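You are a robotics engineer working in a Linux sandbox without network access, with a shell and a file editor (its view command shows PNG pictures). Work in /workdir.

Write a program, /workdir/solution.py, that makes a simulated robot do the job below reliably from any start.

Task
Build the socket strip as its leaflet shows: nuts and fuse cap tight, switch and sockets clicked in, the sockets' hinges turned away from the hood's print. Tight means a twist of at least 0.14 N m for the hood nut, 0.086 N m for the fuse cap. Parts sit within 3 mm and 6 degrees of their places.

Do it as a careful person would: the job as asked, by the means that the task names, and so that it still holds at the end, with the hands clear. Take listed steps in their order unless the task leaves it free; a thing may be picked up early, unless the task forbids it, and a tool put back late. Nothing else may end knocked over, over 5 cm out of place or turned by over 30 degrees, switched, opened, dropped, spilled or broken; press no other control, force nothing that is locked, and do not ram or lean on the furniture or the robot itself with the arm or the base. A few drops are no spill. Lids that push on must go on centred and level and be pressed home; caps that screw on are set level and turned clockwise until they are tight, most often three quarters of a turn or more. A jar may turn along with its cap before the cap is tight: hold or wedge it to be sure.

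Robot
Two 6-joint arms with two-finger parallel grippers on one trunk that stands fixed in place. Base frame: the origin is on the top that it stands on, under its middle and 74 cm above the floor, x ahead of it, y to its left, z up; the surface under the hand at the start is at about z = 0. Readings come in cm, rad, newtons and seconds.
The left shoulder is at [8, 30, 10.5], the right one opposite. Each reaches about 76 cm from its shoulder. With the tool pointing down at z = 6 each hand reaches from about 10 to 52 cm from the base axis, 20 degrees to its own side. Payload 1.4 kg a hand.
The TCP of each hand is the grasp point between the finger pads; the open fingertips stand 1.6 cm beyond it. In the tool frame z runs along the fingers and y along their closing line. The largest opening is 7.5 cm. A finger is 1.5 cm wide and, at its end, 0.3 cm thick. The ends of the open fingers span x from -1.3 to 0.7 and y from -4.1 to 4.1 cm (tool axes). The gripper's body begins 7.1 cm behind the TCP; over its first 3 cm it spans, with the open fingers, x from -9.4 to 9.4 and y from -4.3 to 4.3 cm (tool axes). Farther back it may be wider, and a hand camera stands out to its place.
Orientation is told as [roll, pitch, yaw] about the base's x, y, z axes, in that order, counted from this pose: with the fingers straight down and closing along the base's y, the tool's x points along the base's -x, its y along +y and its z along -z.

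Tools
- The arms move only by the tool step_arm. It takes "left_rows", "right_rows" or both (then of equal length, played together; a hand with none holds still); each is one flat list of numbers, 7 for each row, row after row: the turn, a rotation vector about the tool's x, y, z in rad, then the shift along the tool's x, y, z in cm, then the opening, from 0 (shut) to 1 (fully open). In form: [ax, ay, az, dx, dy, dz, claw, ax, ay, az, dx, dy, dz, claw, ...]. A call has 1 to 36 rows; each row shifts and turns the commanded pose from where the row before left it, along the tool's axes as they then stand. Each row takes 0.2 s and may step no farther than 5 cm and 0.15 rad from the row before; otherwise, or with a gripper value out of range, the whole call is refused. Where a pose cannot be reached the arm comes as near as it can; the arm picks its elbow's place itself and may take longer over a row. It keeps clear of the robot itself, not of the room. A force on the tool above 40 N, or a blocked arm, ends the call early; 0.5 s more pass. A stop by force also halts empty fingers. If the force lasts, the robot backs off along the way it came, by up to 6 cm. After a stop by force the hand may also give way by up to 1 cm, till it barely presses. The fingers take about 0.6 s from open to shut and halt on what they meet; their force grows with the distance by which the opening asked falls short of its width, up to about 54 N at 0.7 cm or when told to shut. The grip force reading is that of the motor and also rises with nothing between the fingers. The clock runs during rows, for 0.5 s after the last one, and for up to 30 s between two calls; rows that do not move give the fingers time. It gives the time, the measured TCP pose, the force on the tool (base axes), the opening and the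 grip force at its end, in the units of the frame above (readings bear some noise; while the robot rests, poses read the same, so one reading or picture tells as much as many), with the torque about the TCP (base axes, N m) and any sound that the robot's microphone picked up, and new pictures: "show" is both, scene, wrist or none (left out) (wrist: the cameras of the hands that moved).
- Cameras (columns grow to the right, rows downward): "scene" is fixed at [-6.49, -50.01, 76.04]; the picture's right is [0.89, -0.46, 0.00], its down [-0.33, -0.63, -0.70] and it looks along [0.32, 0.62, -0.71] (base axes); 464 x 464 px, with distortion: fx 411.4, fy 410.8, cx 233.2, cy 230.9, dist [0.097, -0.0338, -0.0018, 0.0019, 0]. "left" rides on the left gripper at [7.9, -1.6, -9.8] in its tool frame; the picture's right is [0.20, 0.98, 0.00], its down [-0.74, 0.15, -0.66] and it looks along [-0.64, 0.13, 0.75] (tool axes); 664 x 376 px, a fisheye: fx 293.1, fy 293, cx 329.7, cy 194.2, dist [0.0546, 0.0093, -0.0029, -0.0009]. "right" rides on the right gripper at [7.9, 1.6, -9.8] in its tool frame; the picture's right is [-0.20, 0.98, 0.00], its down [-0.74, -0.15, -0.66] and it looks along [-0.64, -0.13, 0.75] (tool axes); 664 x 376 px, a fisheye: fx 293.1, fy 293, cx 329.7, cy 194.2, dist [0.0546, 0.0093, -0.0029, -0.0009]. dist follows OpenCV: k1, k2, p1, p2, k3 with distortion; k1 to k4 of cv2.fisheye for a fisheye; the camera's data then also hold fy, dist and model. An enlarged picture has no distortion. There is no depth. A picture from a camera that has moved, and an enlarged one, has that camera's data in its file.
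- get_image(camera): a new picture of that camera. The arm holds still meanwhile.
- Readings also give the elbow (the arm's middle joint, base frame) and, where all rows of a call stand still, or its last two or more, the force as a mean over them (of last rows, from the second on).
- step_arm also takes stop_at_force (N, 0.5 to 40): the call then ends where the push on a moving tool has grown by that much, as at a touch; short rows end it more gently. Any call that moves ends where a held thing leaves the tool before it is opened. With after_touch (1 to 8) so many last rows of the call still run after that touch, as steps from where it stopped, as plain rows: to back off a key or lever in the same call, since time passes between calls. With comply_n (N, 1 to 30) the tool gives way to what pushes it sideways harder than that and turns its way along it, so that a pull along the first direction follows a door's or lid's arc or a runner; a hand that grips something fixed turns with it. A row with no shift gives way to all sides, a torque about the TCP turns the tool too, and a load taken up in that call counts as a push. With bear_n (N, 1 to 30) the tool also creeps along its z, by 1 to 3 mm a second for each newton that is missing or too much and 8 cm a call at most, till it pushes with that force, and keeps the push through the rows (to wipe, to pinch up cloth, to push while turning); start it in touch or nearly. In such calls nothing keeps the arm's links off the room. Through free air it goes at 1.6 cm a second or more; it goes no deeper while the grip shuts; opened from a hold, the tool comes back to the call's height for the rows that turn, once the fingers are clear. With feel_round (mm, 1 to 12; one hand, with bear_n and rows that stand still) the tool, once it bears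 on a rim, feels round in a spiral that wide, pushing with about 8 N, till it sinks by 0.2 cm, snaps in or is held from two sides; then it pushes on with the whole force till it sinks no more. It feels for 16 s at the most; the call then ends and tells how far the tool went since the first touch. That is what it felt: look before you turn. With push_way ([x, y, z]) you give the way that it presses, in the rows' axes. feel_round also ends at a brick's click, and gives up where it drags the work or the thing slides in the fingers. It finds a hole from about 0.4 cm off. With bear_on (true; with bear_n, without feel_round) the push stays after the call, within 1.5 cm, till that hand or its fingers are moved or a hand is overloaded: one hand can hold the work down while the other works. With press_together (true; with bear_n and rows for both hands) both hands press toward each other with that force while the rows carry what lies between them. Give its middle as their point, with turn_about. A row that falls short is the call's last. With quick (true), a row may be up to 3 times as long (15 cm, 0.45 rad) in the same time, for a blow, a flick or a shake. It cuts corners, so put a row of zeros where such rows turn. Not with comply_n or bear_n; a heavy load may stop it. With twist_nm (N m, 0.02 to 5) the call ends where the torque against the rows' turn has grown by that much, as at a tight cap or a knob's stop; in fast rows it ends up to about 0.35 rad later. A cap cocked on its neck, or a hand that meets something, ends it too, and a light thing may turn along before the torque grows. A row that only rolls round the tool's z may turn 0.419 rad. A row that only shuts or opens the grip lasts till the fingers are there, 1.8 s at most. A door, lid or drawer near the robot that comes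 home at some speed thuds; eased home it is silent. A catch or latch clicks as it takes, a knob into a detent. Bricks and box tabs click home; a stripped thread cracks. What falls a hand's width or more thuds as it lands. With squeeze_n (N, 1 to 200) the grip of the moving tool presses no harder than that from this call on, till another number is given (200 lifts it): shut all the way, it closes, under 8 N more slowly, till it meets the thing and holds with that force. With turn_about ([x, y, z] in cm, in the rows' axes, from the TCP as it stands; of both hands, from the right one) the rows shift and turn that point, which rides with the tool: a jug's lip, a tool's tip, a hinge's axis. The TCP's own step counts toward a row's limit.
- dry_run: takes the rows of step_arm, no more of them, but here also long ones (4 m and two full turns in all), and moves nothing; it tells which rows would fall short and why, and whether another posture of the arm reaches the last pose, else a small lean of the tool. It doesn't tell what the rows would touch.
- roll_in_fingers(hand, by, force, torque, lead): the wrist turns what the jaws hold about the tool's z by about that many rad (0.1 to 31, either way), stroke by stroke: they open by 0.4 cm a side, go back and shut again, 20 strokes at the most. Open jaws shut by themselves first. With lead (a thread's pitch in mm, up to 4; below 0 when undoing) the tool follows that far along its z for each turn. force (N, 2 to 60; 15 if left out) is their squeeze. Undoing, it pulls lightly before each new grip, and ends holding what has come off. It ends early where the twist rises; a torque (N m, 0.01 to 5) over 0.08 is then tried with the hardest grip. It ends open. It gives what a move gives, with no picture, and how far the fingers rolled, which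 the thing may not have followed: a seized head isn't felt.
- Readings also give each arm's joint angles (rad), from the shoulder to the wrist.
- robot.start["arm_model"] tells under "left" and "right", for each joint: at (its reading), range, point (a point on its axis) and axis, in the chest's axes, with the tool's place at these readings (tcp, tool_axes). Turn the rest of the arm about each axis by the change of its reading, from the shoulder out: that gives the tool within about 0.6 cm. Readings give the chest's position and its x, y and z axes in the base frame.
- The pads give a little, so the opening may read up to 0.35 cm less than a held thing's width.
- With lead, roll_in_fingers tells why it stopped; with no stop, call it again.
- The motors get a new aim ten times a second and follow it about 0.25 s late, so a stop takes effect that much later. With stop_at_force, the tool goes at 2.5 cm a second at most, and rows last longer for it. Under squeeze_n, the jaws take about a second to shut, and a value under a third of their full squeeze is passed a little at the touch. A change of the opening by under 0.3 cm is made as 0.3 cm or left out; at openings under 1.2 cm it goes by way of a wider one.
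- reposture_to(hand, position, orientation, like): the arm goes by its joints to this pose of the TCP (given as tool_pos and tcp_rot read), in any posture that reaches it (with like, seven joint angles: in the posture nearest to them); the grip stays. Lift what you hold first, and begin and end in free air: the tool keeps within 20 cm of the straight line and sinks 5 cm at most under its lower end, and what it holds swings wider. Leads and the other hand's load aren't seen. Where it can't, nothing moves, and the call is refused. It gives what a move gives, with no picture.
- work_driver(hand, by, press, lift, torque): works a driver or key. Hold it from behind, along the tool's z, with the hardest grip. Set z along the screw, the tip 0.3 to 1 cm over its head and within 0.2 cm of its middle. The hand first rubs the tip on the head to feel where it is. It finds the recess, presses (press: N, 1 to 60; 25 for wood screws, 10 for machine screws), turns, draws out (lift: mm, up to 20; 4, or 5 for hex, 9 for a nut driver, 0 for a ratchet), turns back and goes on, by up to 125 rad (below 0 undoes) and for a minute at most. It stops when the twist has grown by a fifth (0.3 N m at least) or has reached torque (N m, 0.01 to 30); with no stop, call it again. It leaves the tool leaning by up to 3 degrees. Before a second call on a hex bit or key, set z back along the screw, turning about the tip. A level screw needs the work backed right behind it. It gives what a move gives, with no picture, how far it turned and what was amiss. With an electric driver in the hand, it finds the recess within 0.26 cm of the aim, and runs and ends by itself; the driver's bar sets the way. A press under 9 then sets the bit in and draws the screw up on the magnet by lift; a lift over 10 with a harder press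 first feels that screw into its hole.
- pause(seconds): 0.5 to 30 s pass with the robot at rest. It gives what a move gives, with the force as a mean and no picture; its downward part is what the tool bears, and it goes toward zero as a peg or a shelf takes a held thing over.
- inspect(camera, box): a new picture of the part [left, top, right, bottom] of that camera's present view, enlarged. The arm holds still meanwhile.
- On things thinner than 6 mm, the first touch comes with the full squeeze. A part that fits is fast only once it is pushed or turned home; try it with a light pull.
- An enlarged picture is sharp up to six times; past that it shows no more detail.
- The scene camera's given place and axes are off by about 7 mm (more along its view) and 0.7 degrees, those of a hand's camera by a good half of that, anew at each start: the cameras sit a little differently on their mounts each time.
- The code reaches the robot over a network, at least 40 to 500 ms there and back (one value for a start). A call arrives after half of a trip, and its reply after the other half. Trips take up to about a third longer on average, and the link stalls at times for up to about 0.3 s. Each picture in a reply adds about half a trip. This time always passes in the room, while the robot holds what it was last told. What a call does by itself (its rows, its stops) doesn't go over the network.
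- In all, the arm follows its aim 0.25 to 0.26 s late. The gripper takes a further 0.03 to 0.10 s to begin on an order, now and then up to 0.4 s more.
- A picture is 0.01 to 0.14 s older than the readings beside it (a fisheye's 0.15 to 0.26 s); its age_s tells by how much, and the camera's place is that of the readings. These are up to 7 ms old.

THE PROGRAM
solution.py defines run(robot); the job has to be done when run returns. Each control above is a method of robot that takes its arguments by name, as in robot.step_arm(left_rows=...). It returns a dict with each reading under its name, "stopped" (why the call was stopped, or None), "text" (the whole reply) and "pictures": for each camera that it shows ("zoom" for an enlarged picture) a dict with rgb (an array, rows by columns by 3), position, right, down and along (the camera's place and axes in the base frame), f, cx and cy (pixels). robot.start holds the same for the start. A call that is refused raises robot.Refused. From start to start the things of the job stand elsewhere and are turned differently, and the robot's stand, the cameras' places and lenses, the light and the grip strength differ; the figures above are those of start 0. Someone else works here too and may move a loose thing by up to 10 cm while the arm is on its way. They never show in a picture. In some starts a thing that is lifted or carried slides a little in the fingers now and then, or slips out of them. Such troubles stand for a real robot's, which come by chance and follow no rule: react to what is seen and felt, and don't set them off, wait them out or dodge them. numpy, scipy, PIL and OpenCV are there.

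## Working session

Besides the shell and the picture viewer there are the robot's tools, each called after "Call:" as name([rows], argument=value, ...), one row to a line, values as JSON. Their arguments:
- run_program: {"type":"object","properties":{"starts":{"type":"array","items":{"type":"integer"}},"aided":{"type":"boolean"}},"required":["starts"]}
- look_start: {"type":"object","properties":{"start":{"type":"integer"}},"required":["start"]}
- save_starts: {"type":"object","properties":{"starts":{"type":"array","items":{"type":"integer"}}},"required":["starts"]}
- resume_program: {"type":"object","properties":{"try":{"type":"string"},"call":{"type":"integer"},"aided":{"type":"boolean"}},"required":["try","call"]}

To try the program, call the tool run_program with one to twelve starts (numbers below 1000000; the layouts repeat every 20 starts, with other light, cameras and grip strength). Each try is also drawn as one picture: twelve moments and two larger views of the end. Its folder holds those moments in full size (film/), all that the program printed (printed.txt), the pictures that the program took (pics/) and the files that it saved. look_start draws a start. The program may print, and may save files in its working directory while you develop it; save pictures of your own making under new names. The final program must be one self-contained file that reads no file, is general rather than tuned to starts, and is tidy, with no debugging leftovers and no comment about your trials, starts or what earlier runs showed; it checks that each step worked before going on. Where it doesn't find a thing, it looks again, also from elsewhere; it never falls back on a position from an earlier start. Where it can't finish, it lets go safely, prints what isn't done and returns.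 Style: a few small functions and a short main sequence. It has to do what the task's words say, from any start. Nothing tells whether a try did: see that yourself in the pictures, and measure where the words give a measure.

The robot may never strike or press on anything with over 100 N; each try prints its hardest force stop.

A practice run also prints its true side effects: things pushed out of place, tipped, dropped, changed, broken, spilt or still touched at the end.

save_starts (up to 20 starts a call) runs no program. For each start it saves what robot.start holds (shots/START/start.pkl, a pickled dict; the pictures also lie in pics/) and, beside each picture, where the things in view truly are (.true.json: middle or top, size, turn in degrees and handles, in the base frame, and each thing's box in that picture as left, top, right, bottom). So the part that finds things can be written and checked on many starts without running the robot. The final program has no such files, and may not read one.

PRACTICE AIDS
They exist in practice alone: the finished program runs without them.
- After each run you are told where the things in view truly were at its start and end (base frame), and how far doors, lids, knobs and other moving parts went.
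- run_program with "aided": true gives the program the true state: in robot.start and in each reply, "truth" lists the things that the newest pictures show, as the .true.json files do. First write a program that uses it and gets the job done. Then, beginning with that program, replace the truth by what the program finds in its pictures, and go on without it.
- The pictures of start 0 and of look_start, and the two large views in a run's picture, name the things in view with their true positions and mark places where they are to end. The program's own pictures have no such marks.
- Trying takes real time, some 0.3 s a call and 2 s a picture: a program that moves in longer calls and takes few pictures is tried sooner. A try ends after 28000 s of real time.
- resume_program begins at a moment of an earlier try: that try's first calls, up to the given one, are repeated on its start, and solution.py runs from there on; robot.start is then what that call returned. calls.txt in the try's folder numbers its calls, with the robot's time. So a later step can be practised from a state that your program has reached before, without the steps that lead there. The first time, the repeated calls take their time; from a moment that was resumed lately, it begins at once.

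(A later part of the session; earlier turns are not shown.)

```bash
cd /workdir && cat dev/harness.py; cat dev/brief.py | head -40; cat dev/fake.py; ls runs/047*
```

```text
# dev helpers for runs: exec after prod.py
import re,pickle,time,traceback,sys
KIND={'strip base':'base','brown bus bar':'brown bar','green bus bar':'green bar','blue bus bar':'blue bar','terminal block':'block','strip gland':'gland','strip hood':'hood','cartridge fuse':'fuse','hood nut':'nut','snap-in socket':'socket','rocker switch':'switch','fuse cap':'cap'}
def part_frame(t):
    n=KIND[t['name']]; F=shift(*t['centre'][:2])@spin(z=t['yaw'])
    if n=='gland': F=F@spin(z=90)@shift(x=1.31)
    if n=='fuse': F=F@shift(z=.4)
    return F
def aided(scene,things):
    for t in things:
        if t['name'] in KIND:
            for p in scene.parts:
                if p.name==KIND[t['name']] and p.frame is None:
                    p.frame=part_frame(t); scene.calibration.forget(p,.3,3)
                    if p.kind=='fuse': scene.holder.frame=flat(p.frame); scene.calibration.forget(scene.holder,.3,3)
                    break
    x,y=scene.strip.frame[:2,3]
    if scene.workplace is None: scene.set_workplace(shift(49.6,6.3) if x<28 else shift(54.8,11.5 if y<17 else 21.5 if y<25 else 31.5))
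    scene.spots=[(x+a,y+b,0) for b,w in((28,1),(10,-1),(-8,1),(-26,-1)) for a in(-18,-2,14)[::w]]
def _pack(r):
    r=dict(r); r['pictures']={k:dict(v,rgb=cv2.imencode('.png',v['rgb'],[16,1])[1]) for k,v in (r.get('pictures') or {}).items()}; return r
def _unpack(r):
    for v in r['pictures'].values(): v['rgb']=cv2.imdecode(v['rgb'],1)
    return r
def heard(text): return [l for l in text.split('\n') if l.strip() and not re.match(r'(t|left_[\w ]+|right_[\w ]+|chest \w+|truth|(left|right) joints allow.*):',l)]
LIMIT,FAILS=2400,8
class Abort(BaseException): pass
class Tap:
    """wraps the robot: counts and logs calls"""
    def __init__(s,robot,first=0,quiet=False):
        s.robot=robot; s.start=robot.start; s.Refused=robot.Refused; s.n=first; s.t=s.t0=robot.start.get('t',0); s.failures=0; s.truth=None; s.quiet=quiet
        s.f=open('trace.txt','w'); s.log=open('/dev/null' if quiet else 'log.pkl','wb'); pickle.dump(_pack(robot.start),s.log)
        global TAP; TAP=s
    def __getattr__(s,name):
        f=getattr(s.robot,name)
        def call(**k):
            if s.t-s.t0>LIMIT or s.failures>FAILS: raise Abort
            try: r=f(**k)
            except s.Refused as e:
                s.n+=1; pickle.dump((s.n,name,k,str(e)),s.log); s.say('REFUSED',name,e); res('REFUSED',name,str(e)[:200]); raise
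            s.truth=r.get('truth') or s.truth; s.n+=1; s.t=r.get('t',s.t)
            if not s.quiet: pickle.dump((s.n,name,k,_pack(r)),s.log); s.log.flush()
            if name not in('inspect','get_image'):
                h='left' if 'left_rows' in k or k.get('hand')=='left' else 'right'
                o={a:(len(b)//7 if 'rows' in a else b) for a,b in k.items() if a not in('position','orientation')}
                s.say(name,o,'t',r.get('t'),r.get(h+'_tool_pos'),'F',r.get(h+'_ft_force'),'w',r.get(h+'_gripper_width'),' | '.join(heard(r['text']))[:400])
                if name=='step_arm' and (r['stopped'] and 'twist' not in r['stopped'] or 'sound' in r['text'] or 'out of reach' in r['text']): res('   !',' | '.join(heard(r['text']))[:200])
            return r
        return call
    def say(s,*a): print(f'[{s.n}]',*a,file=s.f,flush=True)
TAP=None
def res(*a):
    if TAP: print(f'[{TAP.n} {TAP.t:.0f}s]',*a,file=open('res.txt','a')); TAP.say('RES',*a)
def vec(F):
    e=twist(F); return '(%+.0f %+.0f %+.0f|%+.1f %+.1f %+.1f)'%(*e[:3]*100,*np.degrees(e[3:]))
def at(F): return 'None' if F is None else '(%.1f %.1f %.1f|%.0f)'%(*F[:3,3],heading(F))
def state(scene):
    P=scene.parts; C=scene.calibration
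    return dict(start=scene.first,arms=[{k:(P.index(v) if k=='load' and v else v) for k,v in a.__dict__.items() if k not in('robot','chain','lens','partner')} for a in scene.arms],
        frames=[p.frame for p in P],seats=[p.seat for p in P],seated=[P.index(p) for p in scene.seated],spread=C.spread.copy(),last=[C.last[a] for a in scene.arms],
        station=scene.workplace,spots=scene.spots,extra={k:v for k,v in scene.__dict__.items() if isinstance(v,(int,float,np.ndarray))})
def checkpoint(scene,name=''):
    if not TAP.quiet: pickle.dump(state(scene),open(f'state{TAP.n}.pkl','wb'))
    res('==== CHECKPOINT',name)
def restore(robot,st):
    now=robot.start; robot.start=st['start']; scene=Scene(robot); P=scene.parts
    for a,d,l in zip(scene.arms,st['arms'],st['last']):
        a.__dict__.update(d); a.load=P[d['load']] if d['load'] is not None else None; scene.calibration.last[a]=l
    for p,s in zip(P,st['seats']): p.seat=s
    for i in st['seated']:
        if P[i].kind=='fuse': P[i].shape=fuse_shape((70,70,70),(128,128,128))
        scene.seat(P[i])
    for p,f in zip(P,st['frames']): p.frame=f
    scene.calibration.spread=st['spread']; scene.set_workplace(st['station']); scene.spots=st['spots']; scene.__dict__.update(st['extra'])
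    return scene
def resume(robot,run,n,quiet=False): return restore(Tap(robot,n,quiet),pickle.load(open(f'/workdir/runs/{run}/state{n}.pkl','rb')))
def hook(name,owner=None):
    def deco(g):
        f=getattr(owner,name) if owner else globals()[name]
        def w(*a,**k): return g(f,*a,**k)
        if owner: setattr(owner,name,w)
        else:
            globals()[name]=w
            for k,v in FITTERS.items():
                if v is f: FITTERS[k]=w
    return deco
@hook('__init__',Scene)
def _(f,self,robot): f(self,robot); self.first=dict(robot.start)
DRAW=True
@hook('match',Scene)
def _(f,self,picture,body,spread):
    fit=f(self,picture,body,spread)
    if TAP and DRAW:
        name=([p.name for p in self.parts if p.shape is body.shape] or ['x'])[0]; d=twist(inv(body.frame)@fit.frame)
        TAP.say(f'  fit {name} q={fit.quality:.2f} n={fit.count} d={d[:3].round(2)} {np.degrees(d[3:]).round(1)}')
        A=picture.arm; pickle.dump(dict(n=picture.n,hand=A.hand,eye=picture.frame,tool=picture.tool,width=picture.width,name=name,prior=body.frame,spread=spread,frame=fit.frame,q=fit.quality,
            load=A.load and self.parts.index(A.load),grip=A.grip,frames=[p.frame for p in self.parts],seats=[p.seat for p in self.parts],seated=[self.parts.index(p) for p in self.seated],truth=TAP.truth,why=sys._getframe(3).f_code.co_name+'/'+sys._getframe(2).f_code.co_name),open('fits.pkl','ab'))
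        b=body._replace(frame=fit.frame); picture.im=draw(picture,b,self.around(picture,b),getattr(picture,'im',None),k=1)
        cv2.imwrite(f'fit{picture.n:04d}.jpg',picture.im[...,::-1],[1,90])
    return fit
@hook('picture',Arm)
def _(f,self,*a):
    p=f(self,*a); p.n=TAP.n if TAP else 0; return p
def mute(f,*a,**k):
    global DRAW; old,DRAW=DRAW,False
    try: return f(*a,**k)
    finally: DRAW=old
@hook('spot',Scene)
def _(f,self,pictures,part,*a,**k):
    fit=f(self,pictures,part,*a,**k) if k.get('closely') and part.symmetry==0 else mute(f,self,pictures,part,*a,**k)
    if TAP: TAP.say(f'  spot {part.name} q={fit.quality:.2f} n={fit.count}',at(fit.frame))
    return fit
@hook('place',Scene)
def _(f,self,part,*a): mute(f,self,part,*a); res('place',part.name,at(part.frame))
@hook('find_fingers')
def _(f,p):
    m=p.arm.mount; ok=f(p); res('fingers',p.arm.hand,ok,vec(inv(m)@p.arm.mount)); return ok
@hook('sight')
def _(f,scene,arm,*a):
    b0=scene.strip.frame; g=f(scene,arm,*a)
    res('  sight',vec(inv(g)@arm.tool@arm.grip),'base',(scene.strip.frame-b0)[:2,3].round(1),'w',arm.width); return g
@hook('sight_in_touch')
def _(f,scene,arm):
    g=f(scene,arm); res('  touch',vec(inv(g)@arm.tool@arm.grip)); return g
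@hook('seating')
def _(f,scene,arm,part,heights):
    b0=scene.strip.frame; g,o=f(scene,arm,part,heights); res('  seating',vec(o),'base',(scene.strip.frame-b0)[:2,3].round(1)); return g,o
@hook('pick')
def _(f,scene,part,grip):
    res('pick',part.name,at(part.frame),grip.arm.hand,'cost %.1f'%grip.cost,'yaw',grip.hold.yaw,'tilt',grip.tilt,'lean',grip.lean,'to',at(grip.goal)); f(scene,part,grip)
    res('   grip off',vec(holding(part,grip)@grip.arm.grip),'w',grip.arm.width)
@hook('reach_for')
def _(f,scene,part,grip,least):
    b=part.frame; ok=f(scene,part,grip,least)
    if not ok: res('   ELSEWHERE',part.name,at(b),'->',at(part.frame))
    return ok
@hook('find_workplace')
def _(f,scene,pics): f(scene,pics); res('workplace',at(scene.workplace))
@hook('peck')
def _(f,arm,*a):
    p=f(arm,*a); res('    peck %+.0f %+.0f %+.0f F%.0f'%(*p*100,arm.reading('ft_force')[2])); return p
@hook('stroke')
def _(f,arm,point,width,yaws):
    s=f(arm,point,width,yaws); res('    stroke %.0f..%.0f'%(yaws[0],yaws[-1]),'STOP at %.0f'%s if s<999 else ''); return s
@hook('press')
def _(f,arm,force):
    f(arm,force); res('  press',force,'snaps',arm.snaps+arm.partner.snaps)
@hook('hood_is_down')
def _(f,*a):
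    ok=f(*a); res('  hood down',ok); return ok
@hook('scan')
def _(f,picture,body,others,axis,reach):
    w=f(picture,body,others,axis,reach)
    if axis==2: res('  rim h%+.0f roll %+.1f'%(30-100*w[2,3],np.degrees(body.frame[2,1])))
    return w
@hook('search')
def _(f,scene,part,*a): res('SEARCH',part.name); return f(scene,part,*a)
@hook('bar_rest')
def _(f,scene,*a):
    b0=scene.strip.frame; g,o,e=f(scene,*a); res('  bar',e,vec(o),'base',(scene.strip.frame-b0)[:2,3].round(1)); return g,o,e
@hook('mount')
def _(f,scene,part): checkpoint(scene,part.name); return f(scene,part)
@hook('__init__',Failure)
def _(f,self,*a):
    f(self,*a)
    if 'too short' not in a[0] and 'rise' not in a[0]:
        res('FAILURE',*a)
        if TAP: TAP.failures+=1
_run=run
def run(robot):
    t0=time.process_time()
    try: _run(Tap(robot))
    except Abort: print('ABORTED')
    res('END cpu %.0f'%(time.process_time()-t0))
def go_on(scene,reset=False):
    try:
        if reset: scene.arms[0].reset_aims()
        for part in scene.kit:
            if part not in scene.seated: mount(scene,part)
        print('built')
    except Failure as e: print('Stopped',e)
    except Abort: return print('ABORTED')
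    withdraw(scene); res('END')
# python3 dev/brief.py run [from] [to]: res.txt with pecks and strokes folded
import sys,re
run=sys.argv[1]; a=int(sys.argv[2]) if sys.argv[2:] else 0; b=int(sys.argv[3]) if sys.argv[3:] else 1e9; out=[]
for l in open(f'/workdir/runs/{run}/res.txt'):
    m=re.match(r'\[(\d+) (\d+)s\] +(.*)',l); n,t,s=int(m[1]),m[2],m[3].strip()
    if not a<=n<=b or 'torque grew' in s: continue
    s=re.sub(r'base \[.*?\]',lambda m:m[0] if max(abs(float(x)) for x in m[0][6:-1].split())>.25 else '',s)
    if s.startswith('peck'): w=s.split(); s=f'{w[1]}{w[2]}:{int(w[3])}'; tag='peck'
    elif s.startswith('stroke'): s='S'+s.split('at ')[1] if 'STOP' in s else '.'; tag='stroke'
    else: tag=None
    if tag and out and out[-1][0]==tag: out[-1][1]+=' '+s
    elif s.startswith('===='): out.append([None,f'== {n} {t}s {s[16:]}'])
    else: out.append([tag,f'{n} '+(tag+' ' if tag else '')+s[:130]])
print('\n'.join(o[1] for o in out))
# replays a recorded run: Fake(run,first) answers each call after `first` with the recorded reply
class Done(Exception): pass
def read_log(run):
    f=open(f'/workdir/runs/{run}/log.pkl','rb')
    while True:
        try: yield pickle.load(f)
        except EOFError: return
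class Fake:
    class Refused(Exception): pass
    def __init__(s,run,first=0,last=10**9):
        s.log=read_log(run); s.start=_unpack(next(s.log)); s.first=first; s.last=last
    def __getattr__(s,name):
        def call(**k):
            for n,nm,kk,r in s.log:
                if n>s.last: break
                if n>s.first:
                    assert nm==name,(n,nm,name)
                    if isinstance(r,str): raise s.Refused(r)
                    return _unpack(r)
            raise Done
        return call
def replay(run,first,last):
    """scene after replaying from a checkpoint (or the start) up to call last; also the frames of the stack"""
    d='/tmp/rp/'+run; os.makedirs(d,exist_ok=True); os.chdir(d); open('res.txt','w'); open('fits.pkl','w')
    try:
        if first: scene=resume(Fake(run,first,last),run,first,True); go_on(scene)
        else: scene=Scene(Tap(Fake(run,0,last),0,True)); survey(scene); go_on(scene)
    except Done as e:
        tb=e.__traceback__; stack={}
        while tb: stack[tb.tb_frame.f_code.co_name]=tb.tb_frame.f_locals; tb=tb.tb_next
        return scene,stack
    return scene,{}
runs/047_start302:
calls.txt
film
film.png
fit0061.jpg
fit0062.jpg
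fit0066.jpg
fit0070.jpg
fit0076.jpg
fit0078.jpg
fit0088.jpg
fit0092.jpg
fit0099.jpg
fit0101.jpg
fit0111.jpg
fit0115.jpg
fit0120.jpg
fit0122.jpg
fit0132.jpg
fit0136.jpg
fit0142.jpg
fit0144.jpg
fit0147.jpg
fit0153.jpg
fit0156.jpg
fit0162.jpg
fit0164.jpg
fit0167.jpg
fit0171.jpg
fit0174.jpg
fit0181.jpg
fit0183.jpg
fit0193.jpg
fit0194.jpg
fit0198.jpg
fit0205.jpg
fit0214.jpg
fit0220.jpg
fit0222.jpg
fit0225.jpg
fit0229.jpg
fit0254.jpg
fit0279.jpg
fit0294.jpg
fit0307.jpg
fit0314.jpg
fit0316.jpg
fit0318.jpg
fit0321.jpg
fit0325.jpg
fit0350.jpg
fit0359.jpg
fit0378.jpg
fit0399.jpg
fit0412.jpg
fit0419.jpg
fit0427.jpg
fit0428.jpg
fit0430.jpg
fit0433.jpg
fit0434.jpg
fit0438.jpg
fit0442.jpg
fit0447.jpg
fit0456.jpg
fit0462.jpg
fit0464.jpg
fit0466.jpg
fit0469.jpg
fit0473.jpg
fit0498.jpg
fit0513.jpg
fit0525.jpg
fit0528.jpg
fit0534.jpg
fit0536.jpg
fit0539.jpg
fit0540.jpg
fit0544.jpg
fit0552.jpg
fit0553.jpg
fit0560.jpg
fit0562.jpg
fit0564.jpg
fit0569.jpg
fit0573.jpg
fit0582.jpg
fit0588.jpg
fit0597.jpg
fit0602.jpg
fit0604.jpg
fit0606.jpg
fit0612.jpg
fit0616.jpg
fits.pkl
log.pkl
pics
printed.txt
res.txt
solution.py
state112.pkl
state133.pkl
state153.pkl
state171.pkl
state194.pkl
state303.pkl
state408.pkl
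state438.pkl
state522.pkl
state549.pkl
state578.pkl
state621.pkl
state66.pkl
state89.pkl
trace.txt

runs/047_start303:
calls.txt
film
film.png
fit0061.jpg
fit0065.jpg
fit0070.jpg
fit0071.jpg
fit0077.jpg
fit0079.jpg
fit0089.jpg
fit0096.jpg
fit0102.jpg
fit0104.jpg
fit0114.jpg
fit0118.jpg
fit0124.jpg
fit0126.jpg
fit0136.jpg
fit0140.jpg
fit0146.jpg
fit0154.jpg
fit0160.jpg
fit0162.jpg
fit0165.jpg
fit0171.jpg
fit0174.jpg
fit0180.jpg
fit0188.jpg
fit0195.jpg
fit0197.jpg
fit0200.jpg
fit0204.jpg
fit0207.jpg
fit0212.jpg
fit0214.jpg
fit0232.jpg
fit0233.jpg
fit0237.jpg
fit0244.jpg
fit0246.jpg
fit0248.jpg
fit0251.jpg
fit0255.jpg
fit0280.jpg
fit0305.jpg
fit0320.jpg
fit0332.jpg
fit0333.jpg
fit0339.jpg
fit0341.jpg
fit0343.jpg
fit0346.jpg
fit0350.jpg
fit0375.jpg
fit0400.jpg
fit0415.jpg
fit0427.jpg
fit0434.jpg
fit0436.jpg
fit0439.jpg
fit0440.jpg
fit0444.jpg
fit0448.jpg
fit0449.jpg
fit0456.jpg
fit0464.jpg
fit0470.jpg
fit0472.jpg
fit0474.jpg
fit0481.jpg
fit0488.jpg
fit0492.jpg
fit0496.jpg
fit0521.jpg
fit0536.jpg
fit0548.jpg
fit0554.jpg
fit0556.jpg
fit0559.jpg
fit0560.jpg
fit0564.jpg
fit0573.jpg
fit0574.jpg
fit0579.jpg
fit0588.jpg
fit0594.jpg
fit0596.jpg
fit0599.jpg
fit0603.jpg
fit0611.jpg
fit0616.jpg
fit0624.jpg
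fit0630.jpg
fit0632.jpg
fit0635.jpg
fit0639.jpg
fit0647.jpg
fit0650.jpg
fit0657.jpg
fit0659.jpg
fit0661.jpg
fit0665.jpg
fit0669.jpg
fits.pkl
log.pkl
pics
printed.txt
res.txt
solution.py
state115.pkl
state137.pkl
state171.pkl
state204.pkl
state233.pkl
state329.pkl
state424.pkl
state444.pkl
state545.pkl
state569.pkl
state608.pkl
state644.pkl
state65.pkl
state90.pkl
trace.txt

runs/047_start306:
calls.txt
film
film.png
fit0060.jpg
fit0064.jpg
fit0067.jpg
fit0073.jpg
fit0075.jpg
fit0085.jpg
fit0089.jpg
fit0094.jpg
fit0096.jpg
fit0106.jpg
fit0110.jpg
fit0115.jpg
fit0117.jpg
fit0127.jpg
fit0131.jpg
fit0138.jpg
fit0140.jpg
fit0143.jpg
fit0149.jpg
fit0155.jpg
fit0161.jpg
fit0169.jpg
fit0175.jpg
fit0177.jpg
fit0180.jpg
fit0184.jpg
fit0187.jpg
fit0193.jpg
fit0195.jpg
fit0208.jpg
fit0209.jpg
fit0213.jpg
fit0220.jpg
fit0222.jpg
fit0224.jpg
fit0227.jpg
fit0231.jpg
fit0256.jpg
fit0281.jpg
fit0296.jpg
fit0310.jpg
fit0316.jpg
fit0318.jpg
fit0320.jpg
fit0323.jpg
fit0327.jpg
fit0352.jpg
fit0377.jpg
fit0392.jpg
fit0405.jpg
fit0412.jpg
fit0414.jpg
fit0416.jpg
fit0420.jpg
fit0424.jpg
fit0427.jpg
fit0433.jpg
fit0435.jpg
fit0437.jpg
fit0444.jpg
fit0447.jpg
fit0451.jpg
fit0476.jpg
fit0485.jpg
fit0498.jpg
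fit0503.jpg
fit0505.jpg
fit0508.jpg
fit0510.jpg
fit0514.jpg
fit0524.jpg
fit0525.jpg
fit0531.jpg
fit0540.jpg
fit0546.jpg
fit0548.jpg
fit0550.jpg
fit0554.jpg
fit0558.jpg
fit0566.jpg
fit0572.jpg
fit0574.jpg
fit0576.jpg
fit0581.jpg
fit0585.jpg
fit0594.jpg
fit0599.jpg
fit0608.jpg
fit0615.jpg
fit0617.jpg
fit0620.jpg
fit0624.jpg
fits.pkl
log.pkl
pics
printed.txt
res.txt
solution.py
state107.pkl
state128.pkl
state149.pkl
state184.pkl
state209.pkl
state305.pkl
state401.pkl
state424.pkl
state494.pkl
state519.pkl
state563.pkl
state590.pkl
state64.pkl
state86.pkl
trace.txt

runs/047_start308:
calls.txt
film
film.png
fit0061.jpg
fit0066.jpg
fit0070.jpg
fit0076.jpg
fit0078.jpg
fit0088.jpg
fit0092.jpg
fit0099.jpg
fit0101.jpg
fit0111.jpg
fit0115.jpg
fit0122.jpg
fit0124.jpg
fit0134.jpg
fit0142.jpg
fit0151.jpg
fit0159.jpg
fit0166.jpg
fit0168.jpg
fit0171.jpg
fit0174.jpg
fit0177.jpg
fit0180.jpg
fit0183.jpg
fit0186.jpg
fit0189.jpg
fit0192.jpg
fit0199.jpg
fit0202.jpg
fit0205.jpg
fit0208.jpg
fit0211.jpg
fit0214.jpg
fit0217.jpg
fit0220.jpg
fit0223.jpg
fit0236.jpg
fit0276.jpg
fit0423.jpg
fit0430.jpg
fit0442.jpg
fits.pkl
log.pkl
pics
printed.txt
res.txt
solution.py
state112.pkl
state135.pkl
state66.pkl
state89.pkl
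trace.txt

runs/047_start309:
calls.txt
film
film.png
fit0061.jpg
fit0065.jpg
fit0068.jpg
fit0074.jpg
fit0076.jpg
fit0086.jpg
fit0094.jpg
fit0101.jpg
fit0102.jpg
fit0107.jpg
fit0109.jpg
fit0119.jpg
fit0123.jpg
fit0128.jpg
fit0130.jpg
fit0140.jpg
fit0144.jpg
fit0151.jpg
fit0153.jpg
fit0156.jpg
fit0162.jpg
fits.pkl
log.pkl
pics
printed.txt
res.txt
solution.py
state120.pkl
state141.pkl
state162.pkl
state65.pkl
state95.pkl
trace.txt

runs/047_start310:
calls.txt
film
film.png
fit0060.jpg
fit0065.jpg
fit0069.jpg
fit0075.jpg
fit0084.jpg
fit0089.jpg
fit0091.jpg
fit0101.jpg
fit0105.jpg
fit0111.jpg
fit0113.jpg
fit0123.jpg
fit0127.jpg
fit0132.jpg
fit0134.jpg
fit0144.jpg
fit0148.jpg
fit0153.jpg
fit0155.jpg
fit0156.jpg
fit0159.jpg
fit0160.jpg
fit0184.jpg
fit0194.jpg
fit0195.jpg
fit0201.jpg
fit0213.jpg
fit0279.jpg
fit0439.jpg
fit0469.jpg
fit0498.jpg
fit0561.jpg
fit0725.jpg
fit0886.jpg
fit0905.jpg
fit0913.jpg
fit0916.jpg
fit0919.jpg
fit0933.jpg
fit0943.jpg
fit0951.jpg
fit0953.jpg
fit0956.jpg
fit0959.jpg
fit0962.jpg
fit0965.jpg
fit0968.jpg
fit0971.jpg
fit0974.jpg
fit0977.jpg
fits.pkl
log.pkl
pics
printed.txt
res.txt
solution.py
state102.pkl
state124.pkl
state145.pkl
state65.pkl
trace.txt

runs/047_start313:
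calls.txt
film
film.png
fit0061.jpg
fit0065.jpg
fit0068.jpg
fit0074.jpg
fit0076.jpg
fit0086.jpg
fit0093.jpg
fit0098.jpg
fit0100.jpg
fit0110.jpg
fit0114.jpg
fit0120.jpg
fit0122.jpg
fit0132.jpg
fit0141.jpg
fit0148.jpg
fit0156.jpg
fit0161.jpg
fit0163.jpg
fit0166.jpg
fit0172.jpg
fit0175.jpg
fit0180.jpg
fit0182.jpg
fit0185.jpg
fit0189.jpg
fit0192.jpg
fit0197.jpg
fit0199.jpg
fit0224.jpg
fit0225.jpg
fit0231.jpg
fit0238.jpg
fit0246.jpg
fit0249.jpg
fit0253.jpg
fit0278.jpg
fit0303.jpg
fit0318.jpg
fit0330.jpg
fit0337.jpg
fit0345.jpg
fit0350.jpg
fit0352.jpg
fit0354.jpg
fit0358.jpg
fit0362.jpg
fit0388.jpg
fit0413.jpg
fit0428.jpg
fit0440.jpg
fit0446.jpg
fit0448.jpg
fit0450.jpg
fit0457.jpg
fit0461.jpg
fit0465.jpg
fit0468.jpg
fit0473.jpg
fit0475.jpg
fit0477.jpg
fit0483.jpg
fit0487.jpg
fit0512.jpg
fit0521.jpg
fit0533.jpg
fit0538.jpg
fit0540.jpg
fit0543.jpg
fit0544.jpg
fit0548.jpg
fit0556.jpg
fit0563.jpg
fit0571.jpg
fit0577.jpg
fit0579.jpg
fit0582.jpg
fit0586.jpg
fit0594.jpg
fit0599.jpg
fit0601.jpg
fit0604.jpg
fit0608.jpg
fit0616.jpg
fit0621.jpg
fit0629.jpg
fit0634.jpg
fit0636.jpg
fit0638.jpg
fit0641.jpg
fit0645.jpg
fits.pkl
log.pkl
pics
printed.txt
res.txt
solution.py
state111.pkl
state133.pkl
state172.pkl
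state189.pkl
state225.pkl
state327.pkl
state437.pkl
state465.pkl
state530.pkl
state553.pkl
state591.pkl
state613.pkl
state65.pkl
state87.pkl
trace.txt

runs/047_start314:
calls.txt
film
film.png
fit0060.jpg
fit0065.jpg
fit0066.jpg
fit0067.jpg
fit0071.jpg
fit0072.jpg
fit0077.jpg
fit0083.jpg
fit0095.jpg
fit0101.jpg
fit0103.jpg
fit0113.jpg
fit0117.jpg
fit0123.jpg
fit0125.jpg
fit0135.jpg
fit0139.jpg
fit0145.jpg
fit0147.jpg
fit0157.jpg
fit0161.jpg
fit0167.jpg
fit0169.jpg
fit0172.jpg
fit0178.jpg
fit0181.jpg
fit0186.jpg
fit0188.jpg
fit0191.jpg
fit0195.jpg
fit0198.jpg
fit0203.jpg
fit0205.jpg
fit0217.jpg
fit0218.jpg
fit0222.jpg
fit0229.jpg
fit0231.jpg
fit0234.jpg
fit0238.jpg
fit0263.jpg
fit0288.jpg
fit0303.jpg
fit0316.jpg
fit0323.jpg
fit0332.jpg
fit0338.jpg
fit0340.jpg
fit0343.jpg
fit0347.jpg
fit0372.jpg
fit0397.jpg
fit0418.jpg
fit0431.jpg
fit0432.jpg
fit0438.jpg
fit0440.jpg
fit0442.jpg
fit0445.jpg
fit0449.jpg
fit0452.jpg
fit0458.jpg
fit0460.jpg
fit0462.jpg
fit0465.jpg
fit0469.jpg
fit0494.jpg
fit0509.jpg
fit0522.jpg
fit0528.jpg
fit0530.jpg
fit0533.jpg
fit0535.jpg
fit0539.jpg
fit0548.jpg
fit0553.jpg
fit0562.jpg
fit0568.jpg
fit0570.jpg
fit0572.jpg
fit0579.jpg
fit0586.jpg
fit0589.jpg
fit0593.jpg
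fit0602.jpg
fit0607.jpg
fit0616.jpg
fit0617.jpg
fit0622.jpg
fit0624.jpg
fit0626.jpg
fit0630.jpg
fit0634.jpg
fit0643.jpg
fit0649.jpg
fit0658.jpg
fit0663.jpg
fit0665.jpg
fit0667.jpg
fit0672.jpg
fit0676.jpg
fits.pkl
log.pkl
pics
printed.txt
res.txt
solution.py
state114.pkl
state136.pkl
state158.pkl
state178.pkl
state195.pkl
state218.pkl
state312.pkl
state427.pkl
state449.pkl
state518.pkl
state544.pkl
state598.pkl
state639.pkl
state72.pkl
trace.txt

runs/047_start315:
calls.txt
film
film.png
fit0060.jpg
fit0065.jpg
fit0070.jpg
fit0076.jpg
fit0087.jpg
fit0093.jpg
fit0095.jpg
fit0105.jpg
fit0109.jpg
fit0115.jpg
fit0117.jpg
fit0127.jpg
fit0131.jpg
fit0136.jpg
fit0138.jpg
fit0148.jpg
fit0152.jpg
fit0158.jpg
fit0160.jpg
fit0163.jpg
fit0169.jpg
fit0175.jpg
fit0184.jpg
fit0185.jpg
fit0192.jpg
fit0194.jpg
fit0197.jpg
fit0201.jpg
fit0204.jpg
fit0211.jpg
fit0213.jpg
fit0231.jpg
fit0232.jpg
fit0235.jpg
fit0242.jpg
fit0244.jpg
fit0246.jpg
fit0249.jpg
fit0253.jpg
fit0278.jpg
fit0303.jpg
fit0318.jpg
fit0331.jpg
fit0337.jpg
fit0346.jpg
fit0353.jpg
fit0355.jpg
fit0357.jpg
fit0361.jpg
fit0365.jpg
fit0390.jpg
fit0415.jpg
fit0430.jpg
fit0442.jpg
fit0448.jpg
fit0450.jpg
fit0451.jpg
fit0453.jpg
fit0461.jpg
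fit0465.jpg
fit0468.jpg
fit0473.jpg
fit0475.jpg
fit0477.jpg
fit0479.jpg
fit0483.jpg
fit0508.jpg
fit0517.jpg
fit0529.jpg
fit0532.jpg
fit0538.jpg
fit0540.jpg
fit0543.jpg
fit0545.jpg
fit0549.jpg
fit0558.jpg
fit0563.jpg
fit0572.jpg
fit0573.jpg
fit0579.jpg
fit0581.jpg
fit0583.jpg
fit0590.jpg
fit0594.jpg
fit0604.jpg
fit0610.jpg
fit0619.jpg
fit0626.jpg
fit0628.jpg
fit0630.jpg
fit0633.jpg
fit0637.jpg
fit0646.jpg
fit0651.jpg
fit0660.jpg
fit0667.jpg
fit0669.jpg
fit0671.jpg
fit0675.jpg
fit0679.jpg
fits.pkl
log.pkl
pics
printed.txt
res.txt
solution.py
state106.pkl
state128.pkl
state149.pkl
state169.pkl
state201.pkl
state232.pkl
state327.pkl
state439.pkl
state465.pkl
state526.pkl
state554.pkl
state599.pkl
state642.pkl
state65.pkl
trace.txt

runs/047_start316:
calls.txt
film
film.png
fit0060.jpg
fit0065.jpg
fit0070.jpg
fit0076.jpg
fit0078.jpg
fit0088.jpg
fit0092.jpg
fit0099.jpg
fit0101.jpg
fit0111.jpg
fit0115.jpg
fit0122.jpg
fit0124.jpg
fit0134.jpg
fit0138.jpg
fit0144.jpg
fit0146.jpg
fit0149.jpg
fit0155.jpg
fit0158.jpg
fit0164.jpg
fit0172.jpg
fit0177.jpg
fit0179.jpg
fit0182.jpg
fit0186.jpg
fit0189.jpg
fit0195.jpg
fit0197.jpg
fit0207.jpg
fit0208.jpg
fit0211.jpg
fit0217.jpg
fit0219.jpg
fit0222.jpg
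fit0226.jpg
fit0251.jpg
fit0276.jpg
fit0291.jpg
fit0303.jpg
fit0310.jpg
fit0318.jpg
fit0324.jpg
fit0326.jpg
fit0328.jpg
fit0331.jpg
fit0335.jpg
fit0360.jpg
fit0385.jpg
fit0400.jpg
fit0412.jpg
fit0419.jpg
fit0421.jpg
fit0424.jpg
fit0428.jpg
fit0432.jpg
fit0439.jpg
fit0448.jpg
fit0455.jpg
fit0457.jpg
fit0462.jpg
fit0464.jpg
fit0466.jpg
fit0470.jpg
fit0495.jpg
fit0504.jpg
fit0516.jpg
fit0519.jpg
fit0526.jpg
fit0528.jpg
fit0531.jpg
fit0532.jpg
fit0536.jpg
fit0545.jpg
fit0552.jpg
fit0561.jpg
fit0567.jpg
fit0569.jpg
fit0572.jpg
fit0576.jpg
fit0585.jpg
fit0591.jpg
fit0600.jpg
fit0607.jpg
fit0609.jpg
fit0612.jpg
fit0616.jpg
fit0624.jpg
fit0630.jpg
fit0632.jpg
fit0634.jpg
fit0638.jpg
fit0642.jpg
fits.pkl
log.pkl
pics
printed.txt
res.txt
solution.py
state112.pkl
state135.pkl
state155.pkl
state186.pkl
state208.pkl
state300.pkl
state409.pkl
state428.pkl
state513.pkl
state541.pkl
state581.pkl
state621.pkl
state65.pkl
state89.pkl
trace.txt

runs/047_start317:
calls.txt
film
film.png
fit0058.jpg
fit0062.jpg
fit0065.jpg
fit0066.jpg
fit0071.jpg
fit0073.jpg
fit0083.jpg
fit0087.jpg
fit0093.jpg
fit0095.jpg
fit0105.jpg
fit0112.jpg
fit0118.jpg
fit0120.jpg
fit0130.jpg
fit0134.jpg
fit0140.jpg
fit0142.jpg
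fit0145.jpg
fit0151.jpg
fit0154.jpg
fit0155.jpg
fit0160.jpg
fit0162.jpg
fit0165.jpg
fit0169.jpg
fit0172.jpg
fit0178.jpg
fit0180.jpg
fit0194.jpg
fit0195.jpg
fit0199.jpg
fit0205.jpg
fit0207.jpg
fit0209.jpg
fit0213.jpg
fit0217.jpg
fit0242.jpg
fit0267.jpg
fit0282.jpg
fit0294.jpg
fit0299.jpg
fit0301.jpg
fit0303.jpg
fit0306.jpg
fit0310.jpg
fit0335.jpg
fit0360.jpg
fit0375.jpg
fit0387.jpg
fit0393.jpg
fit0395.jpg
fit0397.jpg
fit0404.jpg
fit0407.jpg
fit0411.jpg
fit0414.jpg
fit0420.jpg
fit0422.jpg
fit0424.jpg
fit0426.jpg
fit0430.jpg
fit0455.jpg
fit0464.jpg
fit0476.jpg
fit0479.jpg
fit0484.jpg
fit0486.jpg
fit0489.jpg
fit0491.jpg
fit0495.jpg
fit0504.jpg
fit0505.jpg
fit0510.jpg
fit0519.jpg
fit0526.jpg
fit0528.jpg
fit0531.jpg
fit0535.jpg
fit0544.jpg
fit0549.jpg
fit0558.jpg
fit0564.jpg
fit0566.jpg
fit0568.jpg
fit0573.jpg
fit0577.jpg
fit0585.jpg
fit0590.jpg
fit0592.jpg
fit0594.jpg
fit0599.jpg
fit0603.jpg
fits.pkl
log.pkl
pics
printed.txt
res.txt
solution.py
state106.pkl
state131.pkl
state151.pkl
state169.pkl
state195.pkl
state291.pkl
state384.pkl
state411.pkl
state473.pkl
state500.pkl
state540.pkl
state582.pkl
state62.pkl
state84.pkl
trace.txt

runs/047_start318:
calls.txt
film
film.png
fit0061.jpg
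fit0065.jpg
fit0069.jpg
fit0075.jpg
fit0077.jpg
fit0087.jpg
fit0094.jpg
fit0099.jpg
fit0101.jpg
fit0111.jpg
fit0118.jpg
fit0125.jpg
fit0133.jpg
fit0139.jpg
fit0141.jpg
fit0151.jpg
fit0155.jpg
fit0161.jpg
fit0163.jpg
fit0166.jpg
fit0172.jpg
fit0175.jpg
fit0181.jpg
fit0183.jpg
fit0186.jpg
fit0190.jpg
fit0193.jpg
fit0200.jpg
fit0202.jpg
fit0222.jpg
fit0223.jpg
fit0226.jpg
fit0233.jpg
fit0237.jpg
fit0242.jpg
fit0245.jpg
fit0247.jpg
fit0251.jpg
fit0276.jpg
fit0301.jpg
fit0316.jpg
fit0329.jpg
fit0334.jpg
fit0336.jpg
fit0338.jpg
fit0342.jpg
fit0346.jpg
fit0371.jpg
fit0396.jpg
fit0411.jpg
fit0424.jpg
fit0430.jpg
fit0432.jpg
fit0435.jpg
fit0439.jpg
fit0442.jpg
fit0448.jpg
fit0450.jpg
fit0452.jpg
fit0455.jpg
fit0459.jpg
fit0485.jpg
fit0495.jpg
fit0509.jpg
fit0515.jpg
fit0524.jpg
fit0531.jpg
fit0533.jpg
fit0536.jpg
fit0538.jpg
fit0542.jpg
fit0551.jpg
fit0558.jpg
fit0567.jpg
fit0573.jpg
fit0575.jpg
fit0577.jpg
fit0580.jpg
fit0584.jpg
fit0593.jpg
fit0599.jpg
fit0608.jpg
fit0613.jpg
fit0615.jpg
fit0618.jpg
fit0622.jpg
fit0631.jpg
fit0636.jpg
fit0638.jpg
fit0640.jpg
fit0643.jpg
fit0647.jpg
fits.pkl
log.pkl
pics
printed.txt
res.txt
solution.py
state112.pkl
state152.pkl
state172.pkl
state190.pkl
state223.pkl
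state325.pkl
state420.pkl
state439.pkl
state504.pkl
state547.pkl
state589.pkl
state627.pkl
state65.pkl
state88.pkl
trace.txt
```

```bash
cd /workdir && export OMP_NUM_THREADS=1 && python3 dev/brief.py 047_start302 575 | tail -30; tail -25 runs/047_start302/trace.txt | cut -c1-330; cat src/f_parts.py | head -80
```

```text
577 press 37 snaps 2
== 578 1562s socket
582 pick socket (34.4 -11.8 0.0|21) right cost 0.6 yaw 90 tilt 0 lean 0 to (19.0 -4.8 0.0|-60)
588 grip off (+0 +2 +28|-0.8 -0.2 +0.1) w 4.9
597 pick socket (19.3 -4.9 0.0|-59) left cost 2.6 yaw 90 tilt 0 lean 0 to (34.5 11.0 3.1|-86)
602 grip off (+3 -14 +7|-0.6 -0.7 +0.2) w 4.31
604 sight (+19 -11 +353|+1.0 -0.4 +0.1)  w 4.31
605 peck +12+9:134
606 sight (+6 +9 +137|+0.4 -0.8 -0.2)  w 4.31
606 touch (+5 +11 +133|+0.4 -0.8 -0.2)
607 peck -5+17:134 +3+10:130 -6-12:134 +1-5:79 +0-5:7
612 sight (-0 -1 +13|+0.3 -0.0 +0.1)  w 4.31
616 seating (-1 -0 +10|+0.3 -0.1 +0.1) 
620 press 37 snaps 3
== 621 1675s socket
621 FAILURE no hand can take the socket
622 SEARCH strip
625 place strip (34.3 15.3 0.0|-86)
626 FAILURE no hand can take the socket
626 SEARCH strip
629 place strip (34.3 15.2 0.0|-86)
630 FAILURE no hand can take the socket
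630 SEARCH strip
633 place strip (34.3 15.2 0.0|-86)
634 FAILURE no hand can take the socket
634 SEARCH strip
637 place strip (34.3 15.2 0.0|-86)
638 FAILURE no hand can take the socket
638 FAILURE the socket could not be fitted
638 END cpu 140
[626] step_arm {'left_rows': 10} t 1685.4 [27.27, 33.89, 20.01] F [1.9, -1.9, 2.4] w 7.49 
[626] RES FAILURE no hand can take the socket
[626] RES SEARCH strip
[627] dry_run {'left_rows': 8} t None None F None w None every row is in reach
[628] step_arm {'left_rows': 10} t 1688.9 [28.44, 16.37, 18.31] F [-1.9, 2.5, -2.1] w 7.49 
[629]   spot strip q=0.55 n=392 (34.2 15.2 0.0|-86)
[629] RES place strip (34.3 15.2 0.0|-86)
[630] step_arm {'left_rows': 10} t 1694.2 [27.27, 34.2, 19.86] F [2.4, -1.0, 2.6] w 7.49 
[630] RES FAILURE no hand can take the socket
[630] RES SEARCH strip
[631] dry_run {'left_rows': 8} t None None F None w None every row is in reach
[632] step_arm {'left_rows': 10} t 1697.7 [28.46, 16.33, 18.47] F [-2.4, 2.3, -3.2] w 7.49 
[633]   spot strip q=0.55 n=397 (34.3 15.2 0.0|-86)
[633] RES place strip (34.3 15.2 0.0|-86)
[634] step_arm {'left_rows': 10} t 1702.9 [27.15, 34.26, 20.04] F [2.4, -0.8, 1.6] w 7.49 
[634] RES FAILURE no hand can take the socket
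[634] RES SEARCH strip
[635] dry_run {'left_rows': 8} t None None F None w None every row is in reach
[636] step_arm {'left_rows': 10} t 1706.4 [28.62, 16.53, 18.31] F [-2.4, 1.8, -2.8] w 7.49 
[637]   spot strip q=0.55 n=397 (34.3 15.2 0.0|-86)
[637] RES place strip (34.3 15.2 0.0|-86)
[638] step_arm {'left_rows': 10} t 1711.9 [27.39, 34.38, 20.25] F [2.4, -1.1, 2.6] w 7.49 
[638] RES FAILURE no hand can take the socket
[638] RES FAILURE the socket could not be fitted
[638] RES END cpu 140
# ---------------------------------------------------------------- the parts and where they are


class Part:
    """A part of the kit. It is at frame; seat is its place on the strip, and it looks the same each symmetry degrees."""

    def __init__(self, kind, shape, symmetry, seat=None, name=None):
        self.kind, self.name, self.shape, self.symmetry, self.seat = kind, name or kind, shape, symmetry, seat
        self.low, self.high = shape.points.min(0), shape.points.max(0)
        self.centre, self.radius = (self.low + self.high) / 2, norm(shape.points[:, :2], axis=1).max()
        self.is_long = self.radius > 4
        self.frame, self.entered = None, False
        self.fallen = False  # whether it may lie any way up

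    @property
    def body(self):
        return Body(self.shape, self.frame)

    @property
    def middle(self):
        return apply(self.frame, self.centre)

    @property
    def is_tipped(self):
        return self.frame[2, 2] < 0.8

    def ends(self, frame):
        return apply(frame, [(x, 0, self.high[2] / 2) for x in (self.low[0], self.high[0])])

    def is_near(self, frame, distance, degrees):
        turn, period = heading(inv(self.frame) @ frame), self.symmetry or 1
        return norm((frame - self.frame)[:2, 3]) < distance and abs((turn + period / 2) % period - period / 2) < degrees

    def fallen_frames(self, frame):
        """The ways in which the part may have come to lie where it would stand at the frame."""
        if self.is_long:
            yaws, rests = range(0, self.symmetry, 180), [spin(x=roll) for roll in (0, 15, -15, 90, -90)]
        else:
            tipped = spin(y=67 if self.kind == "socket" else 87)
            yaws, rests = range(0, 360, 30), [shift(), *(tipped @ spin(z=side) for side in range(0, self.symmetry or 1, 90))]
        for rest in rests:
            (x, y, _), low = apply(rest, self.centre), apply(rest, [*self.shape.points, (0, 0, 0)])[:, 2].min()
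            yield from (frame @ shift(*self.centre[:2]) @ spin(z=yaw) @ shift(-x, -y, -low) @ rest for yaw in yaws)

    def lie(self, frame, eye):
        """Take a fallen part to be at the frame; if that is nearly on the table, its distance from the eye is corrected."""
        heights, ray = apply(frame, self.shape.points)[:, 2], apply(frame, self.centre) - eye
        self.fallen = np.abs(heights - self.shape.points[:, 2]).max() > 0.5
        self.frame = shift(*-ray / ray[2] * heights.min() * (heights.min() < 0.6)) @ frame if self.fallen else flat(frame)


def kit():
    """The parts in the order in which the leaflet puts them on the base."""
    bars = [Part("bar", bar_shape(colour), 180, shift(4.2, y, 0.3), f"{name} bar") for name, (y, colour) in LANES.items()]
    return [*bars,
            Part("gland", gland_shape(), 360, shift(-15, 0, 0.3)),
            Part("block", block_shape(), 180, shift(SWITCH_X, 0, 0.3)),
            Part("hood", hood_shape(), 360, shift(z=0.3)),
            *(Part("nut", nut_shape(), 0, shift(x, 0, 4.1)) for x in STUDS),
            Part("fuse", fuse_shape(), 0, shift(TUBE, 0, 2.4)),
            Part("cap", cap_shape(), 0, shift(TUBE, 0, 4.27)),
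            Part("switch", switch_shape(), 360, shift(SWITCH_X, 0, 2.32)),
            *(Part("socket", socket_shape(), 360, shift(x, 0, 1.77)) for x in SOCKET_XS)]


def flat(frame):
    return shift(*frame[:2, 3]) @ spin(z=heading(frame))


class Calibration:
    """A Kalman filter over the arms' errors and the places of the parts that lie on the table."""

    def __init__(self, arms, parts):
        self.arms = arms
        self.rows = {arm: slice(9 * i, 9 * i + 9) for i, arm in enumerate(arms)}
        self.rows.update({part: slice(18 + 3 * i, 21 + 3 * i) for i, part in enumerate(parts)})
        self.spread = np.zeros((18 + 3 * len(parts),) * 2)
        self.last = {arm: arm.read for arm in arms}
        for arm in arms:
            # With the hand at rest straight ahead, an arm's offsets turn the tool but hardly shift it.
```

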